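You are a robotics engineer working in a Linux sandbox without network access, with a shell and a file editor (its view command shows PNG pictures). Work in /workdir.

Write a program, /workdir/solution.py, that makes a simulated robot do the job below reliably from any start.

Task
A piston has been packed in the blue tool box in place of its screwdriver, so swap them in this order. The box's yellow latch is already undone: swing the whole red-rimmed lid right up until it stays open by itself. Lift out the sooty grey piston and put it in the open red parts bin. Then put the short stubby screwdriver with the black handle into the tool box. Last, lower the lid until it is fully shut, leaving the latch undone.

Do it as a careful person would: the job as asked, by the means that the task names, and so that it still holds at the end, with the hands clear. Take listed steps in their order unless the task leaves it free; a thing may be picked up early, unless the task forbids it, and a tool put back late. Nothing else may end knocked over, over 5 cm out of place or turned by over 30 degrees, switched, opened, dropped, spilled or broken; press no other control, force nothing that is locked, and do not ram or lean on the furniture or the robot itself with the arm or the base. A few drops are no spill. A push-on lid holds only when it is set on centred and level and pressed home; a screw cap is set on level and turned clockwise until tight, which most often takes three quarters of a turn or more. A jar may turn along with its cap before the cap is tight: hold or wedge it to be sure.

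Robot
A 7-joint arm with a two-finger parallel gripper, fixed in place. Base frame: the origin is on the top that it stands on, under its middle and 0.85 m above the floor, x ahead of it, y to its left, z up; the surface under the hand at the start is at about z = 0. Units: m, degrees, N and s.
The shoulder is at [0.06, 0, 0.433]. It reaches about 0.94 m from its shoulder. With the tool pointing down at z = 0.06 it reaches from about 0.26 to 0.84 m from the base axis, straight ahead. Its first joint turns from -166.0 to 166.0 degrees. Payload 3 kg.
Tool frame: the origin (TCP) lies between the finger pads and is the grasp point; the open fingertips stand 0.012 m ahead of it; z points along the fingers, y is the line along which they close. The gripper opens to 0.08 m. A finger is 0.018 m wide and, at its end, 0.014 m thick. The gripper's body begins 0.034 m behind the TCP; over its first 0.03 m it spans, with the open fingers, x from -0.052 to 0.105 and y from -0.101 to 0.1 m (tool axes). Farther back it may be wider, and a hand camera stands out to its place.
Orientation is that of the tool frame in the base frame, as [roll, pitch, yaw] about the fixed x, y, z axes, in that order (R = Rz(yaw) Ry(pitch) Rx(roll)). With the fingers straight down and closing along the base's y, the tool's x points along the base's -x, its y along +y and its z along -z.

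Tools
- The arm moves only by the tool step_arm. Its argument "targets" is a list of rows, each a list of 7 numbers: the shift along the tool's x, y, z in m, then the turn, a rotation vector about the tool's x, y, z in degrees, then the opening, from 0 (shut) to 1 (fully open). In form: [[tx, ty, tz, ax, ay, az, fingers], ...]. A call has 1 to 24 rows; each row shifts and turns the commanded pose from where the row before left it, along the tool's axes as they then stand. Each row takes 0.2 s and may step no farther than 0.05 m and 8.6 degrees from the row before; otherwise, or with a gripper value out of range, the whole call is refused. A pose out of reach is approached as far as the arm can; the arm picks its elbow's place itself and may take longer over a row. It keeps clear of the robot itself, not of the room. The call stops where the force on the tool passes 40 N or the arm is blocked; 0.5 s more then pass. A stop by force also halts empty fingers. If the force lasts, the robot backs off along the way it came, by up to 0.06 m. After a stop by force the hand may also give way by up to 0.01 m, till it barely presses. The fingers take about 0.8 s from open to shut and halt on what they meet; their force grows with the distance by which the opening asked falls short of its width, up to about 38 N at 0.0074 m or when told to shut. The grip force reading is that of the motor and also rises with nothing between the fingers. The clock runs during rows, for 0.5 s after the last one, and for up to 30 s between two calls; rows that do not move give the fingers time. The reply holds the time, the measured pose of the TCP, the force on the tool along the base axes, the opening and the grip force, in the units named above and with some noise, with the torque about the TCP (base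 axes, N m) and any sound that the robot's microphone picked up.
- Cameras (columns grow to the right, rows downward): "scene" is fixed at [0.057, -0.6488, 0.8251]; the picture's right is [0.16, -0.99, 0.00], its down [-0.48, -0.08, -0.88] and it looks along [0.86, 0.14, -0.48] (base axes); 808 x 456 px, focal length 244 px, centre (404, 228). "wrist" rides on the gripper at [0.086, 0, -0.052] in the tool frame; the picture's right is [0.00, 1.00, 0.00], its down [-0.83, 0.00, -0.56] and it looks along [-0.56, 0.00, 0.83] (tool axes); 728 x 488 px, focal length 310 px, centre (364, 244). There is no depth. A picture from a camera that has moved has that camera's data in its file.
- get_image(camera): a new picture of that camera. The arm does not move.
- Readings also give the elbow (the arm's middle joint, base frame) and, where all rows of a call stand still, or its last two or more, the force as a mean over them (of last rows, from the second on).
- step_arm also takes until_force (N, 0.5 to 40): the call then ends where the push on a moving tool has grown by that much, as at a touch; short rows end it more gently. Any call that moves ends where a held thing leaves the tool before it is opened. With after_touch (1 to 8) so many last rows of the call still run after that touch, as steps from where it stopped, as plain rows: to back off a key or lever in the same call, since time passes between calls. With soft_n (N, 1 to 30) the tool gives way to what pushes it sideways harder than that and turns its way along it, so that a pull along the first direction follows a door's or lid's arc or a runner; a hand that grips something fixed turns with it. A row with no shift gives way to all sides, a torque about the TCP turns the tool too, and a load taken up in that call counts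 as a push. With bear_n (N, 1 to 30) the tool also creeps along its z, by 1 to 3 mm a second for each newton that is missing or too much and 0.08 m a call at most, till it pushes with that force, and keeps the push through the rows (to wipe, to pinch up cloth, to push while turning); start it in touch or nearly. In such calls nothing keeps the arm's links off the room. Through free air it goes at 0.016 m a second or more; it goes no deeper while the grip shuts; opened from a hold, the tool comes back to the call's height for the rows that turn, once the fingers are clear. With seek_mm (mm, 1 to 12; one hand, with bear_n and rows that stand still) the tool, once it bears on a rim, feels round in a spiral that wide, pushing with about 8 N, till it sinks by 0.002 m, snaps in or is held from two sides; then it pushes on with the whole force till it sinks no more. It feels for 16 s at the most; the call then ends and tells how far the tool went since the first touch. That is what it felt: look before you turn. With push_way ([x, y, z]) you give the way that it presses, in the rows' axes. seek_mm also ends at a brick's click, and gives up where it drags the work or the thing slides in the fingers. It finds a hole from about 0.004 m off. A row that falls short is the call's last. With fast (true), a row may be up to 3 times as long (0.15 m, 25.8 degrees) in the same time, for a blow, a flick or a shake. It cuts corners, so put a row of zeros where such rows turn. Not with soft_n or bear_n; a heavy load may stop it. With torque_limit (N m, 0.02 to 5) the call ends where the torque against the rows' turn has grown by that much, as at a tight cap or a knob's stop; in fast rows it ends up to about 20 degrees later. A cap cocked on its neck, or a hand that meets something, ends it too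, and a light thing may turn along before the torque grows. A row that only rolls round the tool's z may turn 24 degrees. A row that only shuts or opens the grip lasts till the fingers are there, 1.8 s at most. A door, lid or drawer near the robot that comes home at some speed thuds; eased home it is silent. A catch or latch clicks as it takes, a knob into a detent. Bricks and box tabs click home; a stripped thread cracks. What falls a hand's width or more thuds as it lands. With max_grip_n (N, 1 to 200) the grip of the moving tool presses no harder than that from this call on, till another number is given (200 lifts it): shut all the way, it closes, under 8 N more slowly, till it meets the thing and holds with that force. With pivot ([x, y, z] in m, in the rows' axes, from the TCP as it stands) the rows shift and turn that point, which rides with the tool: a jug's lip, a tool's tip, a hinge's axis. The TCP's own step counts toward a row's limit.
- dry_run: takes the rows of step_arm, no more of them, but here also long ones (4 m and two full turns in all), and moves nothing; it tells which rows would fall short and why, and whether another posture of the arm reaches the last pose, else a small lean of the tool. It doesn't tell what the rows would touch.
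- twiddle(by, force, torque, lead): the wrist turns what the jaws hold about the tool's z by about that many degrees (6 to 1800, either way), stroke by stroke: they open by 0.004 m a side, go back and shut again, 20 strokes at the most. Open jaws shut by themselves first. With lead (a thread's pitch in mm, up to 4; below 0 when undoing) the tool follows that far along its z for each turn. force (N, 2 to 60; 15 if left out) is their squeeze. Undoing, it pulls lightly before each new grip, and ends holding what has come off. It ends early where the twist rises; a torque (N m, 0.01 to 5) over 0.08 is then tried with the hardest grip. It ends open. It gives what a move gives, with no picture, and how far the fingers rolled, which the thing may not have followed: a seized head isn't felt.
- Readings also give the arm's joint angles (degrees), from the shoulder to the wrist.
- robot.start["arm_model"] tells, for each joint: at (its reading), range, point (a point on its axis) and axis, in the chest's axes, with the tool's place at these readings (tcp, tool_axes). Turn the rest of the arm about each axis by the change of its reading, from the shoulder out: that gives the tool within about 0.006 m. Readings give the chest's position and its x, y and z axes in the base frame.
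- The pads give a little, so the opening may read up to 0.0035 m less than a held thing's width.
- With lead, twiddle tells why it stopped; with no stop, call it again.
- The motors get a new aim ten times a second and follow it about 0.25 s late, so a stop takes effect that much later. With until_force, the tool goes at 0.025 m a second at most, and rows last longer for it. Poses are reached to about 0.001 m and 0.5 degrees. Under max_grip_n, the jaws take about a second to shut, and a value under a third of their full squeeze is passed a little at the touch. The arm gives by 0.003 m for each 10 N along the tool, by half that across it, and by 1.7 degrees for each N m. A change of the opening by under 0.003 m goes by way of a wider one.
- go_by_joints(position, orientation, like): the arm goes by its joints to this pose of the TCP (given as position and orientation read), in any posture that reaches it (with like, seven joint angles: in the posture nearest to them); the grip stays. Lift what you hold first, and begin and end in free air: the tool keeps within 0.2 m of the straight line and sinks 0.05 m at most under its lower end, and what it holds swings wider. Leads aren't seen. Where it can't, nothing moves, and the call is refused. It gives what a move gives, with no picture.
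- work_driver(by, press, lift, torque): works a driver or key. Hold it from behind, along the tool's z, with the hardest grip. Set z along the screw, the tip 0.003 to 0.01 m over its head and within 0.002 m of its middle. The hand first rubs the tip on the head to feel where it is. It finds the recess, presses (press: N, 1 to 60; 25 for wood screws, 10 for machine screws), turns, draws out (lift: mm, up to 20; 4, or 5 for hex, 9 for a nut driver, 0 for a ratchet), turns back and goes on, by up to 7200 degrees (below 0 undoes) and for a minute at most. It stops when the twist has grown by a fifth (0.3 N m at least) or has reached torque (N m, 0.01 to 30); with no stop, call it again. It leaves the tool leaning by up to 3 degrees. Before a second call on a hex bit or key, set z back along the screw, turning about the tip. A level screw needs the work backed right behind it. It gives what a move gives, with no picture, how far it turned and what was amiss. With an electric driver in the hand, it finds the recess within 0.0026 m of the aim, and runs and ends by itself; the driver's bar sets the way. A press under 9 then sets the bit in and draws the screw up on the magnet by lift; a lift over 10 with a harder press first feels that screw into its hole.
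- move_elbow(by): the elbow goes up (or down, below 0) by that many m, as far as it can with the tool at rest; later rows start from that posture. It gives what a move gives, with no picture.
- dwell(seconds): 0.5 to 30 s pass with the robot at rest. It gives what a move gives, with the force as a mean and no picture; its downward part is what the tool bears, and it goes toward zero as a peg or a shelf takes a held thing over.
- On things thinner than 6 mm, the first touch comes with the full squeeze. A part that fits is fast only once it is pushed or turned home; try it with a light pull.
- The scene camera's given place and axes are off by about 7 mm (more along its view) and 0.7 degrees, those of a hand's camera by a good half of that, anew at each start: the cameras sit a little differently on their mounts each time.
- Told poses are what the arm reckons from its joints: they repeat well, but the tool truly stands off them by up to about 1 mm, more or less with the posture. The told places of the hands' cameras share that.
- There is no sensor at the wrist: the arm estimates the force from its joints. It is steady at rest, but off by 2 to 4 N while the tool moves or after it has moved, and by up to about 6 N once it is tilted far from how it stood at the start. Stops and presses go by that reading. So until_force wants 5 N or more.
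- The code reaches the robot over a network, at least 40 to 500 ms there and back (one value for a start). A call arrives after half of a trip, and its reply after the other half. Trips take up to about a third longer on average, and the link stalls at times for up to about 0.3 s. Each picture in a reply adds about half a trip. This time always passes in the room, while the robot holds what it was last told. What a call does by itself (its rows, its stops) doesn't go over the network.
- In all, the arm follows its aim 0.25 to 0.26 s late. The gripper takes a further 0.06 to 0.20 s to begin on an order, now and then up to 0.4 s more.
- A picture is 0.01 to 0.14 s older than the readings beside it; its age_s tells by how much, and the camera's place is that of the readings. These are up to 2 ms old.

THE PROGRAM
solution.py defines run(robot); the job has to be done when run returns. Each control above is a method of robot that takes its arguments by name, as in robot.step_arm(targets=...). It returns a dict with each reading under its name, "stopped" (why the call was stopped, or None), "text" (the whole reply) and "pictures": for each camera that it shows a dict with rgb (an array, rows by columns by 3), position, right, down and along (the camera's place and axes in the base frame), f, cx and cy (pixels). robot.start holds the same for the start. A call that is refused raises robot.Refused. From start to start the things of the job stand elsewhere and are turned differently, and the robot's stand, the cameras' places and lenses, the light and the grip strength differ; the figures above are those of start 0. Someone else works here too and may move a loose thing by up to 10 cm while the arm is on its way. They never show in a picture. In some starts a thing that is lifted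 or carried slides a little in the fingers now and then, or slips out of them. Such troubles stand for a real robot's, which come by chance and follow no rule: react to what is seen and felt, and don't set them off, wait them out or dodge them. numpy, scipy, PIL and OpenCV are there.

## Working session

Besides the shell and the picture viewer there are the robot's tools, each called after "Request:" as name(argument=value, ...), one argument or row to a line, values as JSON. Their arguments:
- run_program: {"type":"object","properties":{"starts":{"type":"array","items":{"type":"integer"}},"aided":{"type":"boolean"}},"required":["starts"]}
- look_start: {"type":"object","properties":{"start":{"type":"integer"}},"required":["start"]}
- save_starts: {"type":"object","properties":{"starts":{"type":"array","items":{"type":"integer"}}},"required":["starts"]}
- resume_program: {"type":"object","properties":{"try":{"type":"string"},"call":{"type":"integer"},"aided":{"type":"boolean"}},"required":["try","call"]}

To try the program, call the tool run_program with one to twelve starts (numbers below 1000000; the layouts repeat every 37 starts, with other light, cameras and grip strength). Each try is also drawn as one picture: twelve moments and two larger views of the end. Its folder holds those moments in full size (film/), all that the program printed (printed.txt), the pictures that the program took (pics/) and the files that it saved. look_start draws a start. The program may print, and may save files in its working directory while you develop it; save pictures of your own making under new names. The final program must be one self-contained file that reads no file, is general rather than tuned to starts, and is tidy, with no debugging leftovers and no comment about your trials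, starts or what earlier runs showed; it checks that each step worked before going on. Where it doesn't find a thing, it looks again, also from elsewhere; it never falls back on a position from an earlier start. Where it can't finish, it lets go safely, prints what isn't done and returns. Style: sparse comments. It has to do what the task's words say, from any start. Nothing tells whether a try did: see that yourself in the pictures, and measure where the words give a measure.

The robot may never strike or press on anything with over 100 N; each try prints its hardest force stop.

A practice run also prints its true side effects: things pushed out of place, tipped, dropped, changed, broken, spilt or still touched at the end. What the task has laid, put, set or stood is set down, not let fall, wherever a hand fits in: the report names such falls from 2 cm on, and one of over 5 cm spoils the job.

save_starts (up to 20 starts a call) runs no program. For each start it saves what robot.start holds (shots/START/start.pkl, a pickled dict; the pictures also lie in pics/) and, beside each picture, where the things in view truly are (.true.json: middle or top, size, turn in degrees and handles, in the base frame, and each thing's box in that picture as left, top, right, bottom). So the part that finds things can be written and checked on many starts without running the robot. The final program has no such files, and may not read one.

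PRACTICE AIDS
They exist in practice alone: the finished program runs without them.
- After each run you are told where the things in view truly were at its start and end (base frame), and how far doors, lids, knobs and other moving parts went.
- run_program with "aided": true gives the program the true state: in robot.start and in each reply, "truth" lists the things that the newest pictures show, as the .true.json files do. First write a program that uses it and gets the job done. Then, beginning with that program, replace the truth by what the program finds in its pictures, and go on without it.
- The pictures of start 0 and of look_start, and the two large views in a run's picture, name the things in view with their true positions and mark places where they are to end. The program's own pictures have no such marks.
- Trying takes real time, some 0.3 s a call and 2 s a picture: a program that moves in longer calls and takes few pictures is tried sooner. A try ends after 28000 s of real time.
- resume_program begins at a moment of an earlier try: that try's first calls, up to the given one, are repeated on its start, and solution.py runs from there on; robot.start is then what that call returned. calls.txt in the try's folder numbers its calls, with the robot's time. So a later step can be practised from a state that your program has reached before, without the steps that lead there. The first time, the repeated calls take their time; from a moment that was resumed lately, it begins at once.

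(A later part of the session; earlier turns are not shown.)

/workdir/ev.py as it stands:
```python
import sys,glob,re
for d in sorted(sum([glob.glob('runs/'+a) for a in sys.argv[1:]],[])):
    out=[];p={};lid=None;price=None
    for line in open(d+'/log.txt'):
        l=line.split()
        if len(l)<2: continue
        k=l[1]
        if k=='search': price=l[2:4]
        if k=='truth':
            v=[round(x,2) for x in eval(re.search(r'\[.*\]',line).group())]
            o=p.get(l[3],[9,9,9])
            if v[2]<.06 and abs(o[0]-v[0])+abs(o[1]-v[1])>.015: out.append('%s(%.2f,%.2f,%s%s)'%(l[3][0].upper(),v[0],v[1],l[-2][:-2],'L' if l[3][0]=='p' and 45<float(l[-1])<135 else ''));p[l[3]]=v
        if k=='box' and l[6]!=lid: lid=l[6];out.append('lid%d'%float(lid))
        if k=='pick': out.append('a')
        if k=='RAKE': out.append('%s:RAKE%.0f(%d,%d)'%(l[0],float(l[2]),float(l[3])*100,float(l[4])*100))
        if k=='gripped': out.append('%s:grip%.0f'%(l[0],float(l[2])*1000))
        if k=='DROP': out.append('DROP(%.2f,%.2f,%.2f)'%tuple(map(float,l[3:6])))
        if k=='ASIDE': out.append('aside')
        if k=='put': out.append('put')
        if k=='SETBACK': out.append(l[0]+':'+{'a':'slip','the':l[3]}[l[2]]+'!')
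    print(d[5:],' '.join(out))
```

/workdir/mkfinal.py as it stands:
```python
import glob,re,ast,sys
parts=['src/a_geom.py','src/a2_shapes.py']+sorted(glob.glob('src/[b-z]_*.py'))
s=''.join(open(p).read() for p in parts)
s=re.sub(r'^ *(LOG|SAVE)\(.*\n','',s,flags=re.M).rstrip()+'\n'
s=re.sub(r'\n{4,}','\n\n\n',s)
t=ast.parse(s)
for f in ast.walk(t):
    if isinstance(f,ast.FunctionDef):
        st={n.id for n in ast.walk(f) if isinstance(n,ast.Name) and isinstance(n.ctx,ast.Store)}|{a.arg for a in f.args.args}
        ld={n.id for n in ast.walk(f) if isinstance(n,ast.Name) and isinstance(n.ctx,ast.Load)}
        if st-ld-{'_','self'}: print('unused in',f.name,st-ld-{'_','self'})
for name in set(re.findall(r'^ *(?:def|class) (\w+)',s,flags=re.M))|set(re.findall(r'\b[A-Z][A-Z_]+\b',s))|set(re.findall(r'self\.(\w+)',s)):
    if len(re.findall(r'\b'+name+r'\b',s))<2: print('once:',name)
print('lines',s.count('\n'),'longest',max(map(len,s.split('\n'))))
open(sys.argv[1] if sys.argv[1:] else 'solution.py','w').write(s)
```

```bash
cd /workdir && python ev.py '063_start1145'; grep -v -E "way|elbow|drift|truth stubby|grey screw" runs/063_start1145/log.txt | head -90 | cut -c1-170
```

```text
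063_start1145 P(0.69,0.10,-7L) S(0.74,0.02,0.00) lid100 lid0 a 416:RAKE9(-7,2) a 466:RAKE12(-8,9) a 586:RAKE9(-8,9) a 673:RAKE7(-8,9) a 731:RAKE10(-8,9) S(0.73,0.03,6) a 788:RAKE27(-7,2)
258 look 1 0.5495 -0.0176 0.3003 89.8
258    truth sooty piston [0.694, 0.097, 0.02] -7.0 90
258 open 1.1 0.9377
258 box 0.5496 0.0028 0.0000 -0.1600 100.0
261 look 2 0.5494 0.0645 0.3032 89.9
261    truth sooty piston [0.694, 0.097, 0.02] -7.0 90
261   grey piston 0.7420 0.0210 0.0235 -18.3 0.57 | 0.7419 0.0186 0.0200 -18.3 0.55 | 0.6196 -0.1519 0.0200 -1.2 0.50 |
265 look 3 0.7409 0.0836 0.3035 89.9
265    truth sooty piston [0.694, 0.097, 0.02] -7.0 90
265   grey piston 0.6939 0.1002 0.0200 83.1 0.68 | 0.6968 0.1003 0.0235 -33.3 0.65 | 0.7473 0.0205 0.0235 -1.2 0.60 |
268 look 4 0.5494 0.0646 0.3044 90.1
268    truth sooty piston [0.694, 0.097, 0.02] -7.0 90
268   grey piston 0.7404 0.0205 0.0235 -28.8 0.58 | 0.7425 0.0184 0.0200 -18.0 0.55 | 0.6197 -0.1526 0.0200 -1.2 0.51 |
274 look 5 0.7490 0.2943 0.3036 105.1
274    truth sooty piston [0.694, 0.097, 0.02] -7.0 90
274   grey piston 0.4585 0.1437 0.0200 91.5 0.57 | 0.4524 0.1471 0.0235 -15.3 0.51 | 0.5900 0.0961 0.0200 14.7 0.44 |
280 look 6 0.4387 0.1542 0.3041 -30.0
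280    truth sooty piston [0.694, 0.097, 0.02] -7.0 90
280   grey piston 0.4093 0.1463 0.0200 95.1 0.59 | 0.4077 0.1449 0.0235 24.3 0.56 | 0.4931 0.1504 0.0200 -0.0000 0.52 |
290 look 7 0.8387 -0.0517 0.3040 -120.0
290    truth sooty piston [0.694, 0.097, 0.02] -7.0 90
290   grey piston 0.6950 0.1002 0.0200 83.4 0.70 | 0.7518 0.0203 0.0235 5.7 0.69 | 0.7040 0.0984 0.0235 -0.6000 0.60 |
304 look 8 0.6767 0.1103 0.3039 150.1
304    truth sooty piston [0.694, 0.097, 0.02] -7.0 90
304   grey piston 0.6960 0.0998 0.0200 79.5 0.77 | 0.6991 0.0962 0.0235 -21.3 0.68 | 0.7495 0.0227 0.0235 21.3 0.60 |
304   search 0.7077 0.0000 0.0000 0.8052 0.2763 0.0415 -176.5 6.1 -18.8
304   search 19.7 3.9 55.0 0.6957 0.0900 0.0241 -81.8 32.3 12.9
304   search 19.6 4.8 52.3 0.7038 0.0935 0.0209 101.8 34.8 7.3
304   search 28.0 6.1 39.1 0.7252 0.1436 0.0695 141.7 36.9 22.2
304   search 37.2 5.9 54.8 0.6868 0.0605 0.0459 -5.3 17.5 9.3
304   search 47.0 2.9 40.5 0.7002 0.0510 0.0470 -0.3699 19.7 10.8
304   search 31.6 6.2 54.5 0.6940 0.0567 0.0485 1.3 14.3 11.5
304   search 21.1 4.8 -27.8 0.6988 0.0998 0.0302 -120.3 14.3 17.2
304   search 18.8 5.4 -37.3 0.7047 0.0969 0.0250 -117.4 10.1 8.7
337 look 9 0.5489 -0.0175 0.2997 89.8
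337    truth sooty piston [0.694, 0.097, 0.02] -7.0 90
337 open 1.1 0.9364
337 box 0.5493 0.0025 0.0000 -0.1600 100.0
366 look 10 0.5490 -0.0181 0.3005 89.9
366    truth sooty piston [0.694, 0.097, 0.02] -7.0 90
366 open 0.2756 0.1879
366 shut 0.6578 0.7698 0.5495 0.0015
366 box 0.5495 0.0015 0.0000 -0.3200 0.0000
370 look 11 0.6954 0.1617 0.3038 89.7
370    truth sooty piston [0.694, 0.097, 0.02] -7.0 90
370   grey piston 0.6946 0.1001 0.0200 82.5 0.82 | 0.6943 0.1025 0.0235 -10.8 0.67 | 0.4683 0.1562 0.0200 95.1 0.66 |
370   search 0.7009 0.0000 -0.0000 0.8050 0.2661 0.0413 -175.8 5.6 -18.9
370   search 19.9 5.8 -11.0 0.6979 0.1006 0.0279 75.6 14.9 14.6
370   search 21.8 5.4 46.7 0.7122 0.1023 0.0242 76.4 14.1 6.5
370   search 6.4 0.7491 27.2 0.7685 0.0399 0.0373 58.8 8.9 17.9
370   search 13.3 4.3 8.9 0.6227 0.1492 0.0362 -122.2 -4.0 -20.1
370   search 18.6 6.4 25.5 0.6513 0.1577 0.0396 -142.4 -11.4 -10.9
370   search 9.3 0.0000 -19.4 0.7888 0.0701 0.0366 65.8 23.1 11.1
406 look 12 0.7922 0.0618 0.1730 65.7
406    truth sooty piston [0.694, 0.097, 0.02] -7.0 90
406   grey piston 0.6939 0.1005 0.0200 84.0 0.75 | 0.6982 0.0963 0.0235 -33.3 0.57 | 0.7479 0.0118 0.0200 -7.2 0.55 |
406 pick piston -0.0007 0.0005 0.0000 1.5 0.6939 0.1005 0.0200 84.0
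416 lowered 0.0003 -0.0010 0.0009 -0.2000 1.2 -1.6
416 RAKE 9.3 -0.0700 0.0200
431 look 13 0.7190 0.1563 0.3043 66.0
431    truth sooty piston [0.694, 0.097, 0.02] -7.0 90
431   grey piston 0.6945 0.1001 0.0200 83.1 0.81 | 0.6954 0.0969 0.0235 -2.7 0.67 | 0.4689 0.1565 0.0200 96.3 0.67 |
431   search 0.7075 0.0000 -0.0000 0.8044 0.2588 0.0414 -177.6 4.9 -19.3
431   search 21.5 5.6 -0.0000 0.7000 0.1014 0.0281 74.7 16.2 14.1
431   search 25.9 5.5 0.0000 0.7001 0.1014 0.0260 -113.7 11.1 9.9
431   search 12.3 0.0000 -12.9 0.7838 0.0691 0.0350 95.9 25.5 12.8
456 look 14 0.7880 0.0614 0.1709 95.7
456    truth sooty piston [0.694, 0.097, 0.02] -7.0 90
456   grey piston 0.6937 0.1008 0.0200 84.9 0.75 | 0.6911 0.0984 0.0235 -33.3 0.47 | 0.5841 0.1579 0.0235 25.5 0.23 |
456 pick piston -0.0008 0.0007 0.0000 1.8 0.6937 0.1008 0.0200 84.9
466 lowered 0.0007 -0.0007 0.0005 -0.5000 3.1 -3.0
466 RAKE 12.3 -0.0800 0.0900
482 look 15 0.6873 0.1618 0.3042 95.9
482    truth sooty piston [0.694, 0.097, 0.02] -6.0 90
482   grey piston 0.6947 0.1000 0.0200 82.5 0.81 | 0.4683 0.1561 0.0200 96.6 0.66 | 0.6949 0.0968 0.0235 -0.9000 0.66 |
482   search 0.7109 0.0000 -0.0000 0.8046 0.2692 0.0414 -178.5 5.5 -19.2
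482   search 21.2 5.6 -8.1 0.7002 0.1009 0.0279 75.0 15.6 14.0
482   search 21.0 5.9 0.0000 0.7017 0.1011 0.0290 75.2 14.4 12.3
482   search 6.4 1.2 0.0000 0.7713 0.0465 0.0350 63.5 10.6 16.5
482   search 15.3 6.0 -49.9 0.6354 0.1434 0.0445 -129.2 -10.3 -6.9
482   search 15.5 5.5 -41.0 0.6378 0.1639 0.0427 -129.8 -2.0 -19.4
482   search 15.5 4.3 -20.9 0.7593 0.0783 0.0406 -112.5 8.9 16.4
514 look 16 0.6884 0.1605 0.3041 95.9
514    truth sooty piston [0.694, 0.097, 0.02] -6.0 90
514   grey piston 0.6947 0.1000 0.0200 81.9 0.81 | 0.4676 0.1606 0.0200 93.0 0.67 | 0.6947 0.1023 0.0235 -9.3 0.67 |
514   search 0.7011 0.0000 0.0000 0.8048 0.2579 0.0414 -175.7 6.0 -18.8
514   search 31.1 4.7 -30.1 0.7004 0.0922 0.0254 -119.7 10.0 12.6
514   search 25.9 5.4 0.0000 0.6999 0.0996 0.0262 -114.5 10.6 10.3
514   search 6.4 0.0000 17.1 0.7350 0.0116 0.0338 -171.6 17.0 11.7
538 look 17 0.7387 0.0058 0.1713 -171.6
```

```bash
cd /workdir && python mkfinal.py && grep -n "LOG\|SAVE\|truth\|open(" solution.py; sed -n 1,150p solution.py; grep -n "#" solution.py
```

```text
once: CC_STAT_AREA
once: BORDER_REPLICATE
once: __bool__
once: INTER_LINEAR
once: TM_CCOEFF_NORMED
once: MORPH_ELLIPSE
lines 1683 longest 130
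"""Swap the piston in the tool box for the stubby screwdriver."""
import collections
import copy
import functools
import itertools

import cv2
import numpy as np
from scipy.optimize import least_squares
from scipy.spatial.transform import Rotation
from scipy.special import softmax

X, Y, Z = np.eye(3)
DOWN = np.diag([-1.0, 1.0, -1.0])
FULL_OPENING = 0.08


class Failed(Exception):
    """The job cannot be finished."""


class Setback(Exception):
    """A move did not go as planned; look and try again."""


# ---------------------------------------------------------------- geometry

def norm(v):
    return np.linalg.norm(v, axis=-1)


def unit(v):
    v = np.asarray(v, float)
    return v / np.maximum(norm(v), 1e-9)[..., None]


def dot(a, b):
    return (a * b).sum(-1)


def wrap(degrees):
    return (degrees + 180) % 360 - 180


def heading(v):
    return np.degrees(np.arctan2(v[..., 1], v[..., 0]))


def angle_about(axis, a, b):
    return np.degrees(np.arctan2(dot(np.cross(a, b), axis), dot(a, b)))


def turn(rotvec):
    return Rotation.from_rotvec(np.radians(rotvec)).as_matrix()


def rotvec(matrix):
    return np.degrees(Rotation.from_matrix(matrix).as_rotvec())


def pose(place=(0, 0, 0), axes=np.eye(3)):
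    place, axes = np.asarray(place, float), np.asarray(axes, float)
    T = np.zeros(np.broadcast_shapes(place.shape[:-1], axes.shape[:-2]) + (4, 4))
    T[..., :3, :3], T[..., :3, 3], T[..., 3, 3] = axes, place, 1
    return T


def flat(x, y, yaw, z=0.0):
    c, s = np.cos(np.radians(yaw)), np.sin(np.radians(yaw))
    return np.array([[c, -s, 0, x], [s, c, 0, y], [0, 0, 1, z], [0, 0, 0, 1.0]])


def at(T):
    return T[..., :3, 3]


def shifted(T, by):
    return pose(at(T) + by, T[..., :3, :3])


def apply(T, points):
    return np.asarray(points) @ np.swapaxes(T[..., :3, :3], -1, -2) + (at(T) if T.ndim == 2 else at(T)[:, None])


def inv(T):
    return np.linalg.inv(T)


def hand_axes(yaw, lean=(0, 0, 0)):
    """Fingers down, spun by yaw, then leant by a level rotation vector."""
    return turn(lean) @ turn(np.multiply.outer(yaw, Z)) @ DOWN


def yaw_and_lean(T):
    along = T[:3, 2]
    lean = unit(np.cross(-Z, along)) * np.degrees(np.arccos(np.clip(-along[2], -1, 1)))
    return heading(-turn(-lean) @ T[:3, 0]), lean


# ---------------------------------------------------------------- the arm

SHOULDER = np.array([0.06, 0.0, 0.433])
UPPER_ARM, FOREARM, ELBOW_OFFSET, WRIST_OFFSET, HAND_LENGTH = 0.316, 0.384, 0.0825, 0.088, 0.207
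JOINT_LOW = np.array([-164, -99, -164, 6, -164, 4, -209])
JOINT_HIGH = np.array([164, 99, 164, 174, 164, 179, 119])


class Posture:
    """Elbow-up inverse kinematics for a stack of tool poses."""

    def __init__(self, T, swivel=0.0):
        T = T.reshape(-1, 4, 4)
        upper, lower = np.hypot(UPPER_ARM, ELBOW_OFFSET), np.hypot(FOREARM, ELBOW_OFFSET)
        swivel = np.radians(np.broadcast_to(swivel, len(T)))[:, None]
        tool = T[:, :3, 2]
        flange = at(T) - HAND_LENGTH * tool
        forearm = unit(flange - SHOULDER)
        for _ in range(8):
            out = unit(forearm - tool * dot(forearm, tool)[:, None])
            wrist = flange - WRIST_OFFSET * out
            span = norm(wrist - SHOULDER)[:, None]
            line = (wrist - SHOULDER) / span
            level = unit(np.cross(Z, line))
            elbow_axis = level * np.cos(swivel) + np.cross(line, level) * np.sin(swivel)
            up = np.cross(line, elbow_axis)
            bend = np.arccos(np.clip((lower**2 + span**2 - upper**2) / (2 * lower * span), -1, 1))
            bend += np.arctan2(ELBOW_OFFSET, FOREARM)
            forearm = line * np.cos(bend) - up * np.sin(bend)
        rise = np.arccos(np.clip((upper**2 + span**2 - lower**2) / (2 * upper * span), -1, 1))
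        rise += np.arctan2(ELBOW_OFFSET, UPPER_ARM)
        upper_arm = line * np.cos(rise) + up * np.sin(rise)
        shoulder_axis = unit(np.cross(Z, upper_arm))
        shoulder_axis *= np.where(dot(shoulder_axis, level) < 0, -1, 1)[:, None]
        self.wrist, self.forearm, self.wrist_axis = wrist, forearm, np.cross(out, tool)
        self.joints = np.stack([
            angle_about(Z, Y, shoulder_axis), angle_about(shoulder_axis, Z, upper_arm),
            angle_about(upper_arm, shoulder_axis, elbow_axis), angle_about(elbow_axis, upper_arm, forearm) % 360,
            angle_about(forearm, elbow_axis, self.wrist_axis), angle_about(self.wrist_axis, forearm, tool),
            wrap(angle_about(tool, self.wrist_axis, T[:, :3, 1]) + 45) - 45], 1)
        slack = upper + lower - span[:, 0]
        joint_room = np.minimum(self.joints - JOINT_LOW, JOINT_HIGH - self.joints).min(1)
        # Below zero the pose is out of reach; from one on it is comfortable.
        self.ease = np.minimum((slack - 0.004) / 0.004, (joint_room - 4) / 6)


# ---------------------------------------------------------------- shapes of the things, in m

def corners(low, high):
    return np.array(list(itertools.product(*zip(low, high))), float)

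26:# ---------------------------------------------------------------- geometry
100:# ---------------------------------------------------------------- the arm
142:        # Below zero the pose is out of reach; from one on it is comfortable.
146:# ---------------------------------------------------------------- shapes of the things, in m
162:# The box's y points from the latch to the hinge, the bin's from its low front to its back.
273:        # With the hand in line with the forearm the wrist might turn over, so it is tilted meanwhile.
310:# ---------------------------------------------------------------- pictures
427:# ---------------------------------------------------------------- finding things
697:        # It is brown inside, which shows when it stands on its crown.
718:# ---------------------------------------------------------------- room for the arm
787:# Balls round the wrist and forearm: offsets along the wrist's axis and the forearm, and the radius.
791:HEADROOM = 0.605  # a shelf hangs over the bench
830:        # The box stands at the bench's front edge, and the floor beyond may look like bench.
890:# ---------------------------------------------------------------- choosing poses
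981:            # Its ends can be gripped well off the axis, but one of them is hollow.
987:        # The screwdriver only fits into the box with its tip away from the hand camera.
1112:    drift = np.resize([10, -10], len(sweep) - 2)  # the elbow strays a little while the arm moves
1114:    sag = (0.012 - held[:, 2].min()) * Z  # the load may slide as far as the fingertips
1123:        # What slips out may bounce, and rolls mostly along the line on which the fingers close.
1147:# ---------------------------------------------------------------- the job
1167:    # -- what is known
1186:    # -- moving
1216:        # The elbow is swung low down, because rising or sinking past the shoulder's height may reverse it.
1244:    # -- looking
1387:    # -- the lid
1414:    # -- picking up and setting down
1439:            # A thing that was found again where this look missed it is merely hidden from here.
1469:        # A thing that has slid in the fingers touches down early, so a stop alone is no reason to go back.
1593:        # As a last resort the hand may graze something, since it goes down by feel.
1636:    # -- the steps
```

Request:
run_program(
  starts=[263,264,265,266,267,268,269,270,271,272,273,274],
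)

```text
start 263: the program ran to its end; ended at 312 s after 117 calls; force stops 0; side effects: none; picture: runs/064_start263/film.png
truly, at the start (base frame, m): tool box lid middle [0.55, 0.004, 0.096], turned to -0.0 degrees (shut 0.0, open 100.0); stubby screwdriver middle [0.869, -0.099, 0.017], turned 150.0 degrees; clear organiser cover middle [0.551, 0.004, 0.118], turned to -0.0 degrees (shut 0.0, open 85.0); yellow latch middle [0.529, -0.093, 0.102], turned to 79.8 degrees (shut 0.0, open 80.0); left red clip middle [0.574, -0.066, 0.104], turned to -0.0 degrees (shut 0.0, open 80.0); right red clip middle [0.624, -0.066, 0.104], turned to -0.0 degrees (shut 0.0, open 80.0); blue tool box middle [0.55, 0.0, 0.044], turned 0.0 degrees; new air filter middle [0.45, 0.15, 0.027], turned 4.0 degrees; degreaser bottle trigger middle [0.241, 0.29, 0.18], turned to -0.0 degrees (shut 0.0, open 20.0); new spark plug middle [0.28, 0.16, 0.044], turned 0.0 degrees; measuring jug middle [0.47, 0.3, 0.073], turned 20.0 degrees; open grease tin middle [0.59, 0.16, 0.018], turned 0.0 degrees
truly, at the end (base frame, m): tool box lid middle [0.545, 0.008, 0.096], turned to -0.0 degrees (shut 0.0, open 100.0); clear organiser cover middle [0.546, 0.007, 0.118], turned to -0.0 degrees (shut 0.0, open 85.0); left red clip middle [0.567, -0.063, 0.104], turned to -0.0 degrees (shut 0.0, open 80.0); yellow latch middle [0.521, -0.088, 0.102], turned to 79.8 degrees (shut 0.0, open 80.0); right red clip middle [0.617, -0.064, 0.104], turned to -0.0 degrees (shut 0.0, open 80.0); blue tool box middle [0.545, 0.004, 0.044], turned -2.0 degrees; new air filter middle [0.45, 0.15, 0.027], turned 4.0 degrees; open grease tin middle [0.59, 0.16, 0.018],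 turned 0.0 degrees; measuring jug middle [0.47, 0.3, 0.073], turned 20.0 degrees; parts bin middle [0.821, 0.119, 0.063], turned -158.0 degrees; new spark plug middle [0.28, 0.16, 0.044], turned 0.0 degrees; spark plug stand middle [0.28, 0.16, 0.011], turned 0.0 degrees; degreaser bottle trigger middle [0.241, 0.29, 0.18], turned to -0.0 degrees (shut 0.0, open 20.0)
truly, parts that move: tool box lid turns from 0 (shut) to 100 (open) degrees: -0 at the start, -0 to 100 on the way, -0 at the end; clear organiser cover turns from 0 (shut) to 85 (open) degrees: -0 at the start, -0 to 0.4 on the way, -0 at the end; yellow latch turns from 0 (shut) to 80 (open) degrees: 79.8 at the start, 79.5 to 80 on the way, 79.8 at the end; left red clip turns from 0 (shut) to 80 (open) degrees: -0 at the start, -0 to -0 on the way, -0 at the end; right red clip turns from 0 (shut) to 80 (open) degrees: -0 at the start, -0 to -0 on the way, -0 at the end; degreaser bottle trigger turns from 0 (shut) to 20 (open) degrees: -0 at the start, -0 to -0 on the way, -0 at the end; kitchen scale tare button slides from 0 (shut) to 2 (open) mm: -0 at the start, -0 to -0 on the way, -0 at the end

start 264: the program ran to its end; ended at 270 s after 112 calls; force stops 0; side effects: none; picture: runs/064_start264/film.png
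truly, at the start (base frame, m): tool box lid middle [0.45, 0.004, 0.096], turned to -0.0 degrees (shut 0.0, open 100.0); parts bin top [0.753, 0.176, 0.004], turned -93.0 degrees; stubby screwdriver middle [0.884, 0.018, 0.017], turned 45.0 degrees; clear organiser cover middle [0.451, 0.004, 0.118], turned to -0.0 degrees (shut 0.0, open 85.0); right red clip middle [0.524, -0.066, 0.104], turned to -0.0 degrees (shut 0.0, open 80.0); left red clip middle [0.474, -0.066, 0.104], turned to -0.0 degrees (shut 0.0, open 80.0); yellow latch middle [0.429, -0.093, 0.102], turned to 79.8 degrees (shut 0.0, open 80.0); blue tool box middle [0.45, 0.0, 0.044], turned 0.0 degrees; open grease tin middle [0.49, 0.16, 0.018], turned 0.0 degrees; new air filter middle [0.35, 0.15, 0.027], turned 4.0 degrees; measuring jug middle [0.37, 0.3, 0.073], turned 20.0 degrees; parts bin middle [0.753, 0.176, 0.063], turned -93.0 degrees
truly, at the end (base frame, m): tool box lid middle [0.447, 0.008, 0.096], turned to -0.0 degrees (shut 0.0, open 100.0); sooty piston middle [0.718, 0.226, 0.028], turned -171.0 degrees; clear organiser cover middle [0.449, 0.008, 0.118], turned to -0.0 degrees (shut 0.0, open 85.0); left red clip middle [0.472, -0.061, 0.104], turned to -0.0 degrees (shut 0.0, open 80.0); yellow latch middle [0.427, -0.089, 0.102], turned to 79.6 degrees (shut 0.0, open 80.0); right red clip middle [0.522, -0.061, 0.104], turned to -0.0 degrees (shut 0.0, open 80.0); blue tool box middle [0.447, 0.004, 0.044], turned 0.0 degrees; new air filter middle [0.35, 0.15, 0.027], turned 4.0 degrees; open grease tin middle [0.49, 0.16, 0.018], turned 0.0 degrees; measuring jug middle [0.37, 0.3, 0.073], turned 20.0 degrees; new spark plug middle [0.18, 0.16, 0.044], turned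 0.0 degrees; spark plug stand middle [0.18, 0.16, 0.011], turned 0.0 degrees; parts bin middle [0.753, 0.176, 0.063], turned -93.0 degrees
truly, parts that move: tool box lid turns from 0 (shut) to 100 (open) degrees: -0 at the start, -0 to 100 on the way, -0 at the end; clear organiser cover turns from 0 (shut) to 85 (open) degrees: -0 at the start, -0 to 0.4 on the way, -0 at the end; right red clip turns from 0 (shut) to 80 (open) degrees: -0 at the start, -0 to -0 on the way, -0 at the end; left red clip turns from 0 (shut) to 80 (open) degrees: -0 at the start, -0 to -0 on the way, -0 at the end; yellow latch turns from 0 (shut) to 80 (open) degrees: 79.8 at the start, 79.1 to 80 on the way, 79.6 at the end; kitchen scale tare button slides from 0 (shut) to 2 (open) mm: -0 at the start, -0 to -0 on the way, -0 at the end

start 265: the program ran to its end; ended at 322 s after 143 calls; force stops 0; side effects: none; picture: runs/064_start265/film.png
truly, at the start (base frame, m): tool box lid middle [0.45, 0.004, 0.096], turned to -0.0 degrees (shut 0.0, open 100.0); parts bin top [0.682, 0.171, 0.004], turned -85.0 degrees; stubby screwdriver middle [0.826, 0.036, 0.017], turned 169.0 degrees; clear organiser cover middle [0.451, 0.004, 0.118], turned to -0.0 degrees (shut 0.0, open 85.0); right red clip middle [0.524, -0.066, 0.104], turned to -0.0 degrees (shut 0.0, open 80.0); left red clip middle [0.474, -0.066, 0.104], turned to -0.0 degrees (shut 0.0, open 80.0); yellow latch middle [0.429, -0.093, 0.102], turned to 79.8 degrees (shut 0.0, open 80.0); blue tool box middle [0.45, 0.0, 0.044], turned 0.0 degrees; open grease tin middle [0.49, 0.16, 0.018], turned 0.0 degrees; parts bin middle [0.682, 0.171, 0.063], turned -85.0 degrees; new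 air filter middle [0.35, 0.15, 0.027], turned 4.0 degrees
truly, at the end (base frame, m): tool box lid middle [0.444, 0.003, 0.096], turned to -0.0 degrees (shut 0.0, open 100.0); sooty piston middle [0.654, 0.203, 0.028], turned -162.0 degrees; clear organiser cover middle [0.446, 0.003, 0.118], turned to -0.0 degrees (shut 0.0, open 85.0); left red clip middle [0.468, -0.067, 0.104], turned to -0.0 degrees (shut 0.0, open 80.0); yellow latch middle [0.423, -0.094, 0.102], turned to 79.6 degrees (shut 0.0, open 80.0); right red clip middle [0.518, -0.067, 0.104], turned to -0.0 degrees (shut 0.0, open 80.0); blue tool box middle [0.444, -0.001, 0.044], turned 0.0 degrees; new air filter middle [0.35, 0.15, 0.027], turned 4.0 degrees; open grease tin middle [0.49, 0.16, 0.018], turned 0.0 degrees; measuring jug middle [0.37, 0.3, 0.073], turned 20.0 degrees; parts bin middle [0.682, 0.171, 0.063], turned -85.0 degrees; new spark plug middle [0.18, 0.16, 0.044], turned 0.0 degrees; spark plug stand middle [0.18, 0.16, 0.011], turned 0.0 degrees
truly, parts that move: tool box lid turns from 0 (shut) to 100 (open) degrees: -0 at the start, -0 to 100 on the way, -0 at the end; clear organiser cover turns from 0 (shut) to 85 (open) degrees: -0 at the start, -0 to 0.4 on the way, -0 at the end; right red clip turns from 0 (shut) to 80 (open) degrees: -0 at the start, -0 to -0 on the way, -0 at the end; left red clip turns from 0 (shut) to 80 (open) degrees: -0 at the start, -0 to -0 on the way, -0 at the end; yellow latch turns from 0 (shut) to 80 (open) degrees: 79.8 at the start, 78.3 to 80 on the way, 79.6 at the end; kitchen scale tare button slides from 0 (shut) to 2 (open) mm: -0 at the start, -0 to -0 on the way, -0 at the end

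start 266: the program ran to its end; ended at 256 s after 99 calls; force stops 0; side effects: none; picture: runs/064_start266/film.png
truly, at the start (base frame, m): tool box lid middle [0.55, 0.004, 0.096], turned to -0.0 degrees (shut 0.0, open 100.0); stubby screwdriver middle [0.785, -0.015, 0.017], turned -93.0 degrees; degreaser bottle trigger middle [0.241, 0.29, 0.18], turned to -0.0 degrees (shut 0.0, open 20.0); clear organiser cover middle [0.551, 0.004, 0.118], turned to -0.0 degrees (shut 0.0, open 85.0); degreaser bottle middle [0.27, 0.3, 0.112], turned 20.0 degrees; new spark plug middle [0.28, 0.16, 0.044], turned 0.0 degrees; new air filter middle [0.45, 0.15, 0.027], turned 4.0 degrees; measuring jug middle [0.47, 0.3, 0.073], turned 20.0 degrees; yellow latch middle [0.529, -0.093, 0.102], turned to 79.8 degrees (shut 0.0, open 80.0); spark plug stand middle [0.28, 0.16, 0.011], turned 0.0 degrees; left red clip middle [0.574, -0.066, 0.104], turned to -0.0 degrees (shut 0.0, open 80.0)
truly, at the end (base frame, m): tool box lid middle [0.546, 0.007, 0.096], turned to -0.0 degrees (shut 0.0, open 100.0); clear organiser cover middle [0.547, 0.007, 0.118], turned to -0.0 degrees (shut 0.0, open 85.0); left red clip middle [0.57, -0.062, 0.104], turned to -0.0 degrees (shut 0.0, open 80.0); yellow latch middle [0.525, -0.09, 0.102], turned to 79.8 degrees (shut 0.0, open 80.0); right red clip middle [0.62, -0.063, 0.104], turned to -0.0 degrees (shut 0.0, open 80.0); blue tool box middle [0.546, 0.003, 0.044], turned 0.0 degrees; new air filter middle [0.45, 0.15, 0.027], turned 4.0 degrees; open grease tin middle [0.59, 0.16, 0.018], turned 0.0 degrees; measuring jug middle [0.47, 0.3, 0.073], turned 20.0 degrees; new spark plug middle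 [0.28, 0.16, 0.044], turned 0.0 degrees; spark plug stand middle [0.28, 0.16, 0.011], turned 0.0 degrees; parts bin middle [0.849, 0.173, 0.063], turned -4.0 degrees; degreaser bottle trigger middle [0.241, 0.29, 0.18], turned to -0.0 degrees (shut 0.0, open 20.0)
truly, parts that move: tool box lid turns from 0 (shut) to 100 (open) degrees: -0 at the start, -0 to 100 on the way, -0 at the end; degreaser bottle trigger turns from 0 (shut) to 20 (open) degrees: -0 at the start, -0 to -0 on the way, -0 at the end; clear organiser cover turns from 0 (shut) to 85 (open) degrees: -0 at the start, -0 to 0.4 on the way, -0 at the end; yellow latch turns from 0 (shut) to 80 (open) degrees: 79.8 at the start, 79.4 to 80 on the way, 79.8 at the end; left red clip turns from 0 (shut) to 80 (open) degrees: -0 at the start, -0 to -0 on the way, -0 at the end; right red clip turns from 0 (shut) to 80 (open) degrees: -0 at the start, -0 to -0 on the way, -0 at the end; kitchen scale tare button slides from 0 (shut) to 2 (open) mm: -0 at the start, -0 to -0 on the way, -0 at the end

start 267: the program ran to its end; ended at 387 s after 144 calls; force stops 0; side effects: none; picture: runs/064_start267/film.png
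truly, at the start (base frame, m): tool box lid middle [0.55, 0.004, 0.096], turned to -0.0 degrees (shut 0.0, open 100.0); stubby screwdriver middle [0.727, -0.08, 0.017], turned 131.0 degrees; yellow latch middle [0.529, -0.093, 0.102], turned to 79.8 degrees (shut 0.0, open 80.0)
truly, at the end (base frame, m): tool box lid middle [0.552, 0.007, 0.096], turned to -0.0 degrees (shut 0.0, open 100.0); clear organiser cover middle [0.554, 0.007, 0.118], turned to -0.0 degrees (shut 0.0, open 85.0); left red clip middle [0.576, -0.062, 0.104], turned to -0.0 degrees (shut 0.0, open 80.0); yellow latch middle [0.531, -0.089, 0.102], turned to 79.3 degrees (shut 0.0, open 80.0); right red clip middle [0.626, -0.062, 0.104], turned to -0.0 degrees (shut 0.0, open 80.0); blue tool box middle [0.552, 0.004, 0.044], turned 0.0 degrees; open grease tin middle [0.59, 0.16, 0.018], turned 0.0 degrees; new air filter middle [0.45, 0.15, 0.027], turned 4.0 degrees; measuring jug middle [0.47, 0.3, 0.073], turned 20.0 degrees; new spark plug middle [0.28, 0.16, 0.044], turned 0.0 degrees; spark plug stand middle [0.28, 0.16, 0.011], turned 0.0 degrees
truly, parts that move: tool box lid turns from 0 (shut) to 100 (open) degrees: -0 at the start, -0 to 100 on the way, -0 at the end; yellow latch turns from 0 (shut) to 80 (open) degrees: 79.8 at the start, 79.3 to 80 on the way, 79.3 at the end; clear organiser cover turns from 0 (shut) to 85 (open) degrees: -0 at the start, -0 to 0.4 on the way, -0 at the end; left red clip turns from 0 (shut) to 80 (open) degrees: -0 at the start, -0 to -0 on the way, -0 at the end; right red clip turns from 0 (shut) to 80 (open) degrees: -0 at the start, -0 to -0 on the way, -0 at the end; degreaser bottle trigger turns from 0 (shut) to 20 (open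) degrees: -0 at the start, -0 to -0 on the way, -0 at the end; kitchen scale tare button slides from 0 (shut) to 2 (open) mm: -0 at the start, -0 to -0 on the way, -0 at the end

start 268: the program ran to its end; ended at 303 s after 130 calls; force stops 0; side effects: none; picture: runs/064_start268/film.png
truly, at the start (base frame, m): tool box lid middle [0.45, 0.004, 0.096], turned to -0.0 degrees (shut 0.0, open 100.0); stubby screwdriver middle [0.886, 0.009, 0.017], turned 33.0 degrees; yellow latch middle [0.429, -0.093, 0.102], turned to 79.8 degrees (shut 0.0, open 80.0); left red clip middle [0.474, -0.066, 0.104], turned to -0.0 degrees (shut 0.0, open 80.0); right red clip middle [0.524, -0.066, 0.104], turned to -0.0 degrees (shut 0.0, open 80.0); clear organiser cover middle [0.451, 0.004, 0.118], turned to -0.0 degrees (shut 0.0, open 85.0)
truly, at the end (base frame, m): tool box lid middle [0.447, 0.004, 0.096], turned to -0.0 degrees (shut 0.0, open 100.0); sooty piston middle [0.674, 0.338, 0.028], turned 74.0 degrees; clear organiser cover middle [0.449, 0.004, 0.118], turned to -0.0 degrees (shut 0.0, open 85.0); left red clip middle [0.472, -0.066, 0.104], turned to 0.0 degrees (shut 0.0, open 80.0); yellow latch middle [0.427, -0.093, 0.102], turned to 79.2 degrees (shut 0.0, open 80.0); right red clip middle [0.522, -0.066, 0.104], turned to 0.0 degrees (shut 0.0, open 80.0); blue tool box middle [0.447, 0.0, 0.044], turned 0.0 degrees; new air filter middle [0.35, 0.15, 0.027], turned 4.0 degrees; open grease tin middle [0.49, 0.16, 0.018], turned 0.0 degrees; measuring jug middle [0.37, 0.3, 0.073], turned 20.0 degrees; new spark plug middle [0.18, 0.16, 0.044], turned 0.0 degrees; spark plug stand middle [0.18, 0.16, 0.011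], turned 0.0 degrees
truly, parts that move: tool box lid turns from 0 (shut) to 100 (open) degrees: -0 at the start, -0 to 100 on the way, -0 at the end; yellow latch turns from 0 (shut) to 80 (open) degrees: 79.8 at the start, 78.6 to 80 on the way, 79.2 at the end; left red clip turns from 0 (shut) to 80 (open) degrees: -0 at the start, -0 to -0 on the way, 0 at the end; right red clip turns from 0 (shut) to 80 (open) degrees: -0 at the start, -0 to -0 on the way, 0 at the end; clear organiser cover turns from 0 (shut) to 85 (open) degrees: -0 at the start, -0 to 0.4 on the way, -0 at the end; kitchen scale tare button slides from 0 (shut) to 2 (open) mm: -0 at the start, -0 to -0 on the way, -0 at the end

start 269: the program ran to its end; ended at 382 s after 134 calls; force stops 0; side effects: none; picture: runs/064_start269/film.png
truly, at the start (base frame, m): tool box lid middle [0.45, 0.004, 0.096], turned to -0.0 degrees (shut 0.0, open 100.0); stubby screwdriver middle [0.869, -0.001, 0.017], turned 110.0 degrees; yellow latch middle [0.429, -0.093, 0.102], turned to 79.8 degrees (shut 0.0, open 80.0); left red clip middle [0.474, -0.066, 0.104], turned to -0.0 degrees (shut 0.0, open 80.0); clear organiser cover middle [0.451, 0.004, 0.118], turned to -0.0 degrees (shut 0.0, open 85.0); right red clip middle [0.524, -0.066, 0.104], turned to -0.0 degrees (shut 0.0, open 80.0)
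truly, at the end (base frame, m): tool box lid middle [0.451, 0.009, 0.096], turned to -0.0 degrees (shut 0.0, open 100.0); clear organiser cover middle [0.453, 0.009, 0.118], turned to -0.0 degrees (shut 0.0, open 85.0); left red clip middle [0.476, -0.06, 0.104], turned to 0.0 degrees (shut 0.0, open 80.0); yellow latch middle [0.431, -0.087, 0.102], turned to 79.6 degrees (shut 0.0, open 80.0); right red clip middle [0.526, -0.06, 0.104], turned to 0.0 degrees (shut 0.0, open 80.0); blue tool box middle [0.451, 0.006, 0.044], turned 0.0 degrees; open grease tin middle [0.49, 0.16, 0.018], turned 0.0 degrees; new air filter middle [0.35, 0.15, 0.027], turned 4.0 degrees; measuring jug middle [0.37, 0.3, 0.073], turned 20.0 degrees; new spark plug middle [0.18, 0.16, 0.044], turned 0.0 degrees; parts bin middle [0.705, 0.219, 0.063], turned -118.0 degrees; spark plug stand middle [0.18, 0.16, 0.011], turned 0.0 degrees
truly, parts that move: tool box lid turns from 0 (shut) to 100 (open) degrees: -0 at the start, -0 to 100 on the way, -0 at the end; yellow latch turns from 0 (shut) to 80 (open) degrees: 79.8 at the start, 79.6 to 80 on the way, 79.6 at the end; left red clip turns from 0 (shut) to 80 (open) degrees: -0 at the start, -0 to -0 on the way, 0 at the end; clear organiser cover turns from 0 (shut) to 85 (open) degrees: -0 at the start, -0 to 0.4 on the way, -0 at the end; right red clip turns from 0 (shut) to 80 (open) degrees: -0 at the start, -0 to -0 on the way, 0 at the end; kitchen scale tare button slides from 0 (shut) to 2 (open) mm: -0 at the start, -0 to -0 on the way, -0 at the end; degreaser bottle trigger turns from 0 (shut) to 20 (open) degrees: -0 at the start, -0 to -0 on the way, -0 at the end

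start 270: the program ran to its end; ended at 387 s after 153 calls; force stops 0; side effects: none; picture: runs/064_start270/film.png
truly, at the start (base frame, m): tool box lid middle [0.45, 0.004, 0.096], turned to -0.0 degrees (shut 0.0, open 100.0); stubby screwdriver middle [0.854, -0.044, 0.017], turned -155.0 degrees; lid middle [0.49, 0.51, 0.216], turned 10.0 degrees; measuring jug middle [0.37, 0.3, 0.073], turned 20.0 degrees; bottom right small-parts cabinet drawer middle [0.096, 0.545, 0.449], slid to 0.0 (shut 0.0, open 0.125); third right small-parts cabinet drawer middle [0.096, 0.545, 0.522], slid to 0.0 (shut 0.0, open 0.125); degreaser bottle middle [0.17, 0.3, 0.112], turned 20.0 degrees; second right small-parts cabinet drawer middle [0.096, 0.545, 0.595], slid to 0.0 (shut 0.0, open 0.125); motor oil bottle middle [0.49, 0.51, 0.112], turned 10.0 degrees; new air filter middle [0.35, 0.15, 0.027], turned 4.0 degrees; clear organiser cover middle [0.451, 0.004, 0.118], turned to -0.0 degrees (shut 0.0, open 85.0); kitchen scale tare button middle [0.305, 0.404, 0.019], slid to -0.0 (shut 0.0, open 0.002)
truly, at the end (base frame, m): tool box lid middle [0.447, 0.001, 0.096], turned to -0.0 degrees (shut 0.0, open 100.0); clear organiser cover middle [0.449, 0.0, 0.118], turned to -0.0 degrees (shut 0.0, open 85.0); left red clip middle [0.471, -0.069, 0.104], turned to -0.0 degrees (shut 0.0, open 80.0); yellow latch middle [0.426, -0.096, 0.102], turned to 79.5 degrees (shut 0.0, open 80.0); right red clip middle [0.521, -0.069, 0.104], turned to -0.0 degrees (shut 0.0, open 80.0); blue tool box middle [0.447, -0.003, 0.044], turned 0.0 degrees; new air filter middle [0.35, 0.15, 0.027], turned 4.0 degrees; open grease tin middle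 [0.49, 0.16, 0.018], turned 0.0 degrees; measuring jug middle [0.37, 0.3, 0.073], turned 20.0 degrees; new spark plug middle [0.18, 0.16, 0.044], turned 0.0 degrees; parts bin middle [0.726, 0.146, 0.063], turned 17.0 degrees; spark plug stand middle [0.18, 0.16, 0.011], turned 0.0 degrees
truly, parts that move: tool box lid turns from 0 (shut) to 100 (open) degrees: -0 at the start, -0 to 100 on the way, -0 at the end; bottom right small-parts cabinet drawer slides from 0 (shut) to 125 (open) mm: 0 at the start, 0 to 0 on the way, 0 at the end; third right small-parts cabinet drawer slides from 0 (shut) to 125 (open) mm: 0 at the start, 0 to 0 on the way, 0 at the end; second right small-parts cabinet drawer slides from 0 (shut) to 125 (open) mm: 0 at the start, 0 to 0 on the way, 0 at the end; clear organiser cover turns from 0 (shut) to 85 (open) degrees: -0 at the start, -0 to 0.4 on the way, -0 at the end; kitchen scale tare button slides from 0 (shut) to 2 (open) mm: -0 at the start, -0 to -0 on the way, -0 at the end; left red clip turns from 0 (shut) to 80 (open) degrees: -0 at the start, -0 to -0 on the way, -0 at the end; yellow latch turns from 0 (shut) to 80 (open) degrees: 79.8 at the start, 76.3 to 79.8 on the way, 79.5 at the end

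start 271: the program ran to its end; ended at 478 s after 161 calls; force stops 0; side effects: none; picture: runs/064_start271/film.png
truly, at the start (base frame, m): tool box lid middle [0.55, 0.004, 0.096], turned to -0.0 degrees (shut 0.0, open 100.0); stubby screwdriver middle [0.891, -0.061, 0.017], turned 141.0 degrees; degreaser bottle trigger middle [0.241, 0.29, 0.18], turned to -0.0 degrees (shut 0.0, open 20.0); degreaser bottle middle [0.27, 0.3, 0.112], turned 20.0 degrees; measuring jug middle [0.47, 0.3, 0.073], turned 20.0 degrees; new spark plug middle [0.28, 0.16, 0.044], turned 0.0 degrees; spark plug stand middle [0.28, 0.16, 0.011], turned 0.0 degrees; kitchen scale tare button middle [0.405, 0.404, 0.019], slid to -0.0 (shut 0.0, open 0.002); new air filter middle [0.45, 0.15, 0.027], turned 4.0 degrees; brass jet block middle [0.18, 0.22, 0.009], turned 20.0 degrees; bath lid middle [0.03, 0.452, 0.196], turned 0.0 degrees; lid middle [0.59, 0.51, 0.216], turned 10.0 degrees; ultrasonic bath plug middle [0.25, 0.618, 0.16], turned 0.0 degrees; kitchen scale middle [0.35, 0.49, 0.009], turned 0.0 degrees; clear organiser cover middle [0.551, 0.004, 0.118], turned to -0.0 degrees (shut 0.0, open 85.0); ultrasonic bath middle [0.03, 0.452, 0.09], turned 0.0 degrees
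truly, at the end (base frame, m): tool box lid middle [0.546, 0.016, 0.096], turned to -0.0 degrees (shut 0.0, open 100.0); sooty piston middle [0.869, 0.134, 0.028], turned -12.0 degrees; parts bin top [0.847, 0.138, 0.004], turned 93.0 degrees; clear organiser cover middle [0.548, 0.015, 0.118], turned to -0.0 degrees (shut 0.0, open 85.0); left red clip middle [0.567, -0.055, 0.104], turned to -0.0 degrees (shut 0.0, open 80.0); yellow latch middle [0.52, -0.08, 0.102], turned to 79.9 degrees (shut 0.0, open 80.0); right red clip middle [0.616, -0.058, 0.104], turned to -0.0 degrees (shut 0.0, open 80.0); blue tool box middle [0.546, 0.012, 0.044], turned -3.0 degrees; new air filter middle [0.45, 0.15, 0.027], turned 4.0 degrees; open grease tin middle [0.59, 0.16, 0.018], turned 0.0 degrees; measuring jug middle [0.47, 0.3, 0.073], turned 20.0 degrees; new spark plug middle [0.28, 0.16, 0.044], turned 0.0 degrees; parts bin middle [0.847, 0.138, 0.063], turned 93.0 degrees; spark plug stand middle [0.28, 0.16, 0.011], turned 0.0 degrees; degreaser bottle trigger middle [0.241, 0.29, 0.18], turned to -0.0 degrees (shut 0.0, open 20.0)
truly, parts that move: tool box lid turns from 0 (shut) to 100 (open) degrees: -0 at the start, -0 to 100 on the way, -0 at the end; degreaser bottle trigger turns from 0 (shut) to 20 (open) degrees: -0 at the start, -0 to -0 on the way, -0 at the end; kitchen scale tare button slides from 0 (shut) to 2 (open) mm: -0 at the start, -0 to -0 on the way, -0 at the end; clear organiser cover turns from 0 (shut) to 85 (open) degrees: -0 at the start, -0 to 0.4 on the way, -0 at the end; left red clip turns from 0 (shut) to 80 (open) degrees: -0 at the start, -0 to -0 on the way, -0 at the end; right red clip turns from 0 (shut) to 80 (open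) degrees: -0 at the start, -0 to -0 on the way, -0 at the end; yellow latch turns from 0 (shut) to 80 (open) degrees: 79.8 at the start, 78.4 to 80 on the way, 79.9 at the end

start 272: the program ran to its end; ended at 382 s after 149 calls; force stops 0; side effects: none; picture: runs/064_start272/film.png
truly, at the start (base frame, m): tool box lid middle [0.45, 0.004, 0.096], turned to -0.0 degrees (shut 0.0, open 100.0); stubby screwdriver middle [0.828, 0.214, 0.017], turned 10.0 degrees; yellow latch middle [0.429, -0.093, 0.102], turned to 79.8 degrees (shut 0.0, open 80.0); left red clip middle [0.474, -0.066, 0.104], turned to -0.0 degrees (shut 0.0, open 80.0); right red clip middle [0.524, -0.066, 0.104], turned to -0.0 degrees (shut 0.0, open 80.0); clear organiser cover middle [0.451, 0.004, 0.118], turned to -0.0 degrees (shut 0.0, open 85.0)
truly, at the end (base frame, m): tool box lid middle [0.445, 0.002, 0.096], turned to -0.0 degrees (shut 0.0, open 100.0); clear organiser cover middle [0.446, 0.002, 0.118], turned to -0.0 degrees (shut 0.0, open 85.0); left red clip middle [0.468, -0.068, 0.104], turned to 0.0 degrees (shut 0.0, open 80.0); yellow latch middle [0.423, -0.094, 0.102], turned to 79.6 degrees (shut 0.0, open 80.0); right red clip middle [0.518, -0.068, 0.104], turned to -0.0 degrees (shut 0.0, open 80.0); blue tool box middle [0.445, -0.002, 0.044], turned -1.0 degrees; new air filter middle [0.35, 0.15, 0.027], turned 4.0 degrees; open grease tin middle [0.49, 0.16, 0.018], turned 0.0 degrees; measuring jug middle [0.37, 0.3, 0.073], turned 20.0 degrees; parts bin middle [0.658, 0.225, 0.063], turned -173.0 degrees; new spark plug middle [0.18, 0.16, 0.044], turned 0.0 degrees; spark plug stand middle [0.18, 0.16, 0.011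], turned 0.0 degrees
truly, parts that move: tool box lid turns from 0 (shut) to 100 (open) degrees: -0 at the start, -0 to 100 on the way, -0 at the end; yellow latch turns from 0 (shut) to 80 (open) degrees: 79.8 at the start, 77.9 to 80 on the way, 79.6 at the end; left red clip turns from 0 (shut) to 80 (open) degrees: -0 at the start, -0 to -0 on the way, 0 at the end; right red clip turns from 0 (shut) to 80 (open) degrees: -0 at the start, -0 to -0 on the way, -0 at the end; clear organiser cover turns from 0 (shut) to 85 (open) degrees: -0 at the start, -0 to 0.4 on the way, -0 at the end; kitchen scale tare button slides from 0 (shut) to 2 (open) mm: -0 at the start, -0 to -0 on the way, -0 at the end; degreaser bottle trigger turns from 0 (shut) to 20 (open) degrees: -0 at the start, -0 to -0 on the way, -0 at the end; ultrasonic bath power button slides from 0 (shut) to 2 (open) mm: -0 at the start, -0 to -0 on the way, -0 at the end

start 273: the program ran to its end; ended at 371 s after 138 calls; force stops 0; side effects: none; picture: runs/064_start273/film.png
truly, at the start (base frame, m): tool box lid middle [0.55, 0.004, 0.096], turned to -0.0 degrees (shut 0.0, open 100.0); stubby screwdriver middle [0.886, -0.013, 0.017], turned -83.0 degrees; clear organiser cover middle [0.551, 0.004, 0.118], turned to -0.0 degrees (shut 0.0, open 85.0); left red clip middle [0.574, -0.066, 0.104], turned to -0.0 degrees (shut 0.0, open 80.0); yellow latch middle [0.529, -0.093, 0.102], turned to 79.8 degrees (shut 0.0, open 80.0); right red clip middle [0.624, -0.066, 0.104], turned to -0.0 degrees (shut 0.0, open 80.0); blue tool box middle [0.55, 0.0, 0.044], turned 0.0 degrees; new air filter middle [0.45, 0.15, 0.027], turned 4.0 degrees; open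 grease tin middle [0.59, 0.16, 0.018], turned 0.0 degrees; degreaser bottle trigger middle [0.241, 0.29, 0.18], turned to -0.0 degrees (shut 0.0, open 20.0); measuring jug middle [0.47, 0.3, 0.073], turned 20.0 degrees; new spark plug middle [0.28, 0.16, 0.044], turned 0.0 degrees
truly, at the end (base frame, m): tool box lid middle [0.547, -0.001, 0.096], turned to -0.0 degrees (shut 0.0, open 100.0); sooty piston middle [0.853, 0.195, 0.028], turned 51.0 degrees; clear organiser cover middle [0.548, -0.001, 0.118], turned to -0.0 degrees (shut 0.0, open 85.0); left red clip middle [0.57, -0.07, 0.104], turned to -0.0 degrees (shut 0.0, open 80.0); yellow latch middle [0.525, -0.097, 0.102], turned to 78.9 degrees (shut 0.0, open 80.0); right red clip middle [0.62, -0.071, 0.104], turned to -0.0 degrees (shut 0.0, open 80.0); blue tool box middle [0.547, -0.004, 0.044], turned -1.0 degrees; new air filter middle [0.45, 0.15, 0.027], turned 4.0 degrees; open grease tin middle [0.59, 0.16, 0.018], turned 0.0 degrees; measuring jug middle [0.47, 0.3, 0.073], turned 20.0 degrees; new spark plug middle [0.28, 0.16, 0.044], turned 0.0 degrees; spark plug stand middle [0.28, 0.16, 0.011], turned 0.0 degrees; parts bin middle [0.813, 0.223, 0.063], turned 116.0 degrees
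truly, parts that move: tool box lid turns from 0 (shut) to 100 (open) degrees: -0 at the start, -0 to 100 on the way, -0 at the end; clear organiser cover turns from 0 (shut) to 85 (open) degrees: -0 at the start, -0 to 0.4 on the way, -0 at the end; left red clip turns from 0 (shut) to 80 (open) degrees: -0 at the start, -0 to -0 on the way, -0 at the end; yellow latch turns from 0 (shut) to 80 (open) degrees: 79.8 at the start, 77.2 to 79.8 on the way, 78.9 at the end; right red clip turns from 0 (shut) to 80 (open) degrees: -0 at the start, -0 to -0 on the way, -0 at the end; degreaser bottle trigger turns from 0 (shut) to 20 (open) degrees: -0 at the start, -0 to -0 on the way, -0 at the end; kitchen scale tare button slides from 0 (shut) to 2 (open) mm: -0 at the start, -0 to -0 on the way, -0 at the end

start 274: the program ran to its end; ended at 240 s after 108 calls; force stops 0; side effects: none; picture: runs/064_start274/film.png
truly, at the start (base frame, m): tool box lid middle [0.45, 0.004, 0.096], turned to -0.0 degrees (shut 0.0, open 100.0); stubby screwdriver middle [0.836, 0.005, 0.017], turned 101.0 degrees; clear organiser cover middle [0.451, 0.004, 0.118], turned to -0.0 degrees (shut 0.0, open 85.0); left red clip middle [0.474, -0.066, 0.104], turned to -0.0 degrees (shut 0.0, open 80.0); right red clip middle [0.524, -0.066, 0.104], turned to -0.0 degrees (shut 0.0, open 80.0); yellow latch middle [0.429, -0.093, 0.102], turned to 79.8 degrees (shut 0.0, open 80.0); blue tool box middle [0.45, 0.0, 0.044], turned 0.0 degrees; open grease tin middle [0.49, 0.16, 0.018], turned 0.0 degrees; new air filter middle [0.35, 0.15, 0.027], turned 4.0 degrees; measuring jug middle [0.37, 0.3, 0.073], turned 20.0 degrees; parts bin middle [0.704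, 0.153, 0.063], turned -3.0 degrees
truly, at the end (base frame, m): tool box lid middle [0.447, 0.006, 0.096], turned to -0.0 degrees (shut 0.0, open 100.0); clear organiser cover middle [0.448, 0.006, 0.118], turned to -0.0 degrees (shut 0.0, open 85.0); left red clip middle [0.472, -0.064, 0.104], turned to -0.0 degrees (shut 0.0, open 80.0); yellow latch middle [0.427, -0.091, 0.102], turned to 80.0 degrees (shut 0.0, open 80.0); right red clip middle [0.522, -0.063, 0.104], turned to -0.0 degrees (shut 0.0, open 80.0); blue tool box middle [0.447, 0.002, 0.044], turned 0.0 degrees; open grease tin middle [0.49, 0.16, 0.018], turned 0.0 degrees; new air filter middle [0.35, 0.15, 0.027], turned 4.0 degrees; measuring jug middle [0.37, 0.3, 0.073], turned 20.0 degrees; parts bin middle [0.704, 0.153, 0.063], turned -3.0 degrees; new spark plug middle [0.18, 0.16, 0.044], turned 0.0 degrees; spark plug stand middle [0.18, 0.16, 0.011], turned 0.0 degrees
truly, parts that move: tool box lid turns from 0 (shut) to 100 (open) degrees: -0 at the start, -0 to 100 on the way, -0 at the end; clear organiser cover turns from 0 (shut) to 85 (open) degrees: -0 at the start, -0 to 0.4 on the way, -0 at the end; left red clip turns from 0 (shut) to 80 (open) degrees: -0 at the start, -0 to -0 on the way, -0 at the end; right red clip turns from 0 (shut) to 80 (open) degrees: -0 at the start, -0 to -0 on the way, -0 at the end; yellow latch turns from 0 (shut) to 80 (open) degrees: 79.8 at the start, 79.8 to 80 on the way, 80 at the end; kitchen scale tare button slides from 0 (shut) to 2 (open) mm: -0 at the start, -0 to -0 on the way, -0 at the end; degreaser bottle trigger turns from 0 (shut) to 20 (open) degrees: -0 at the start, -0 to -0 on the way, -0 at the end
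```

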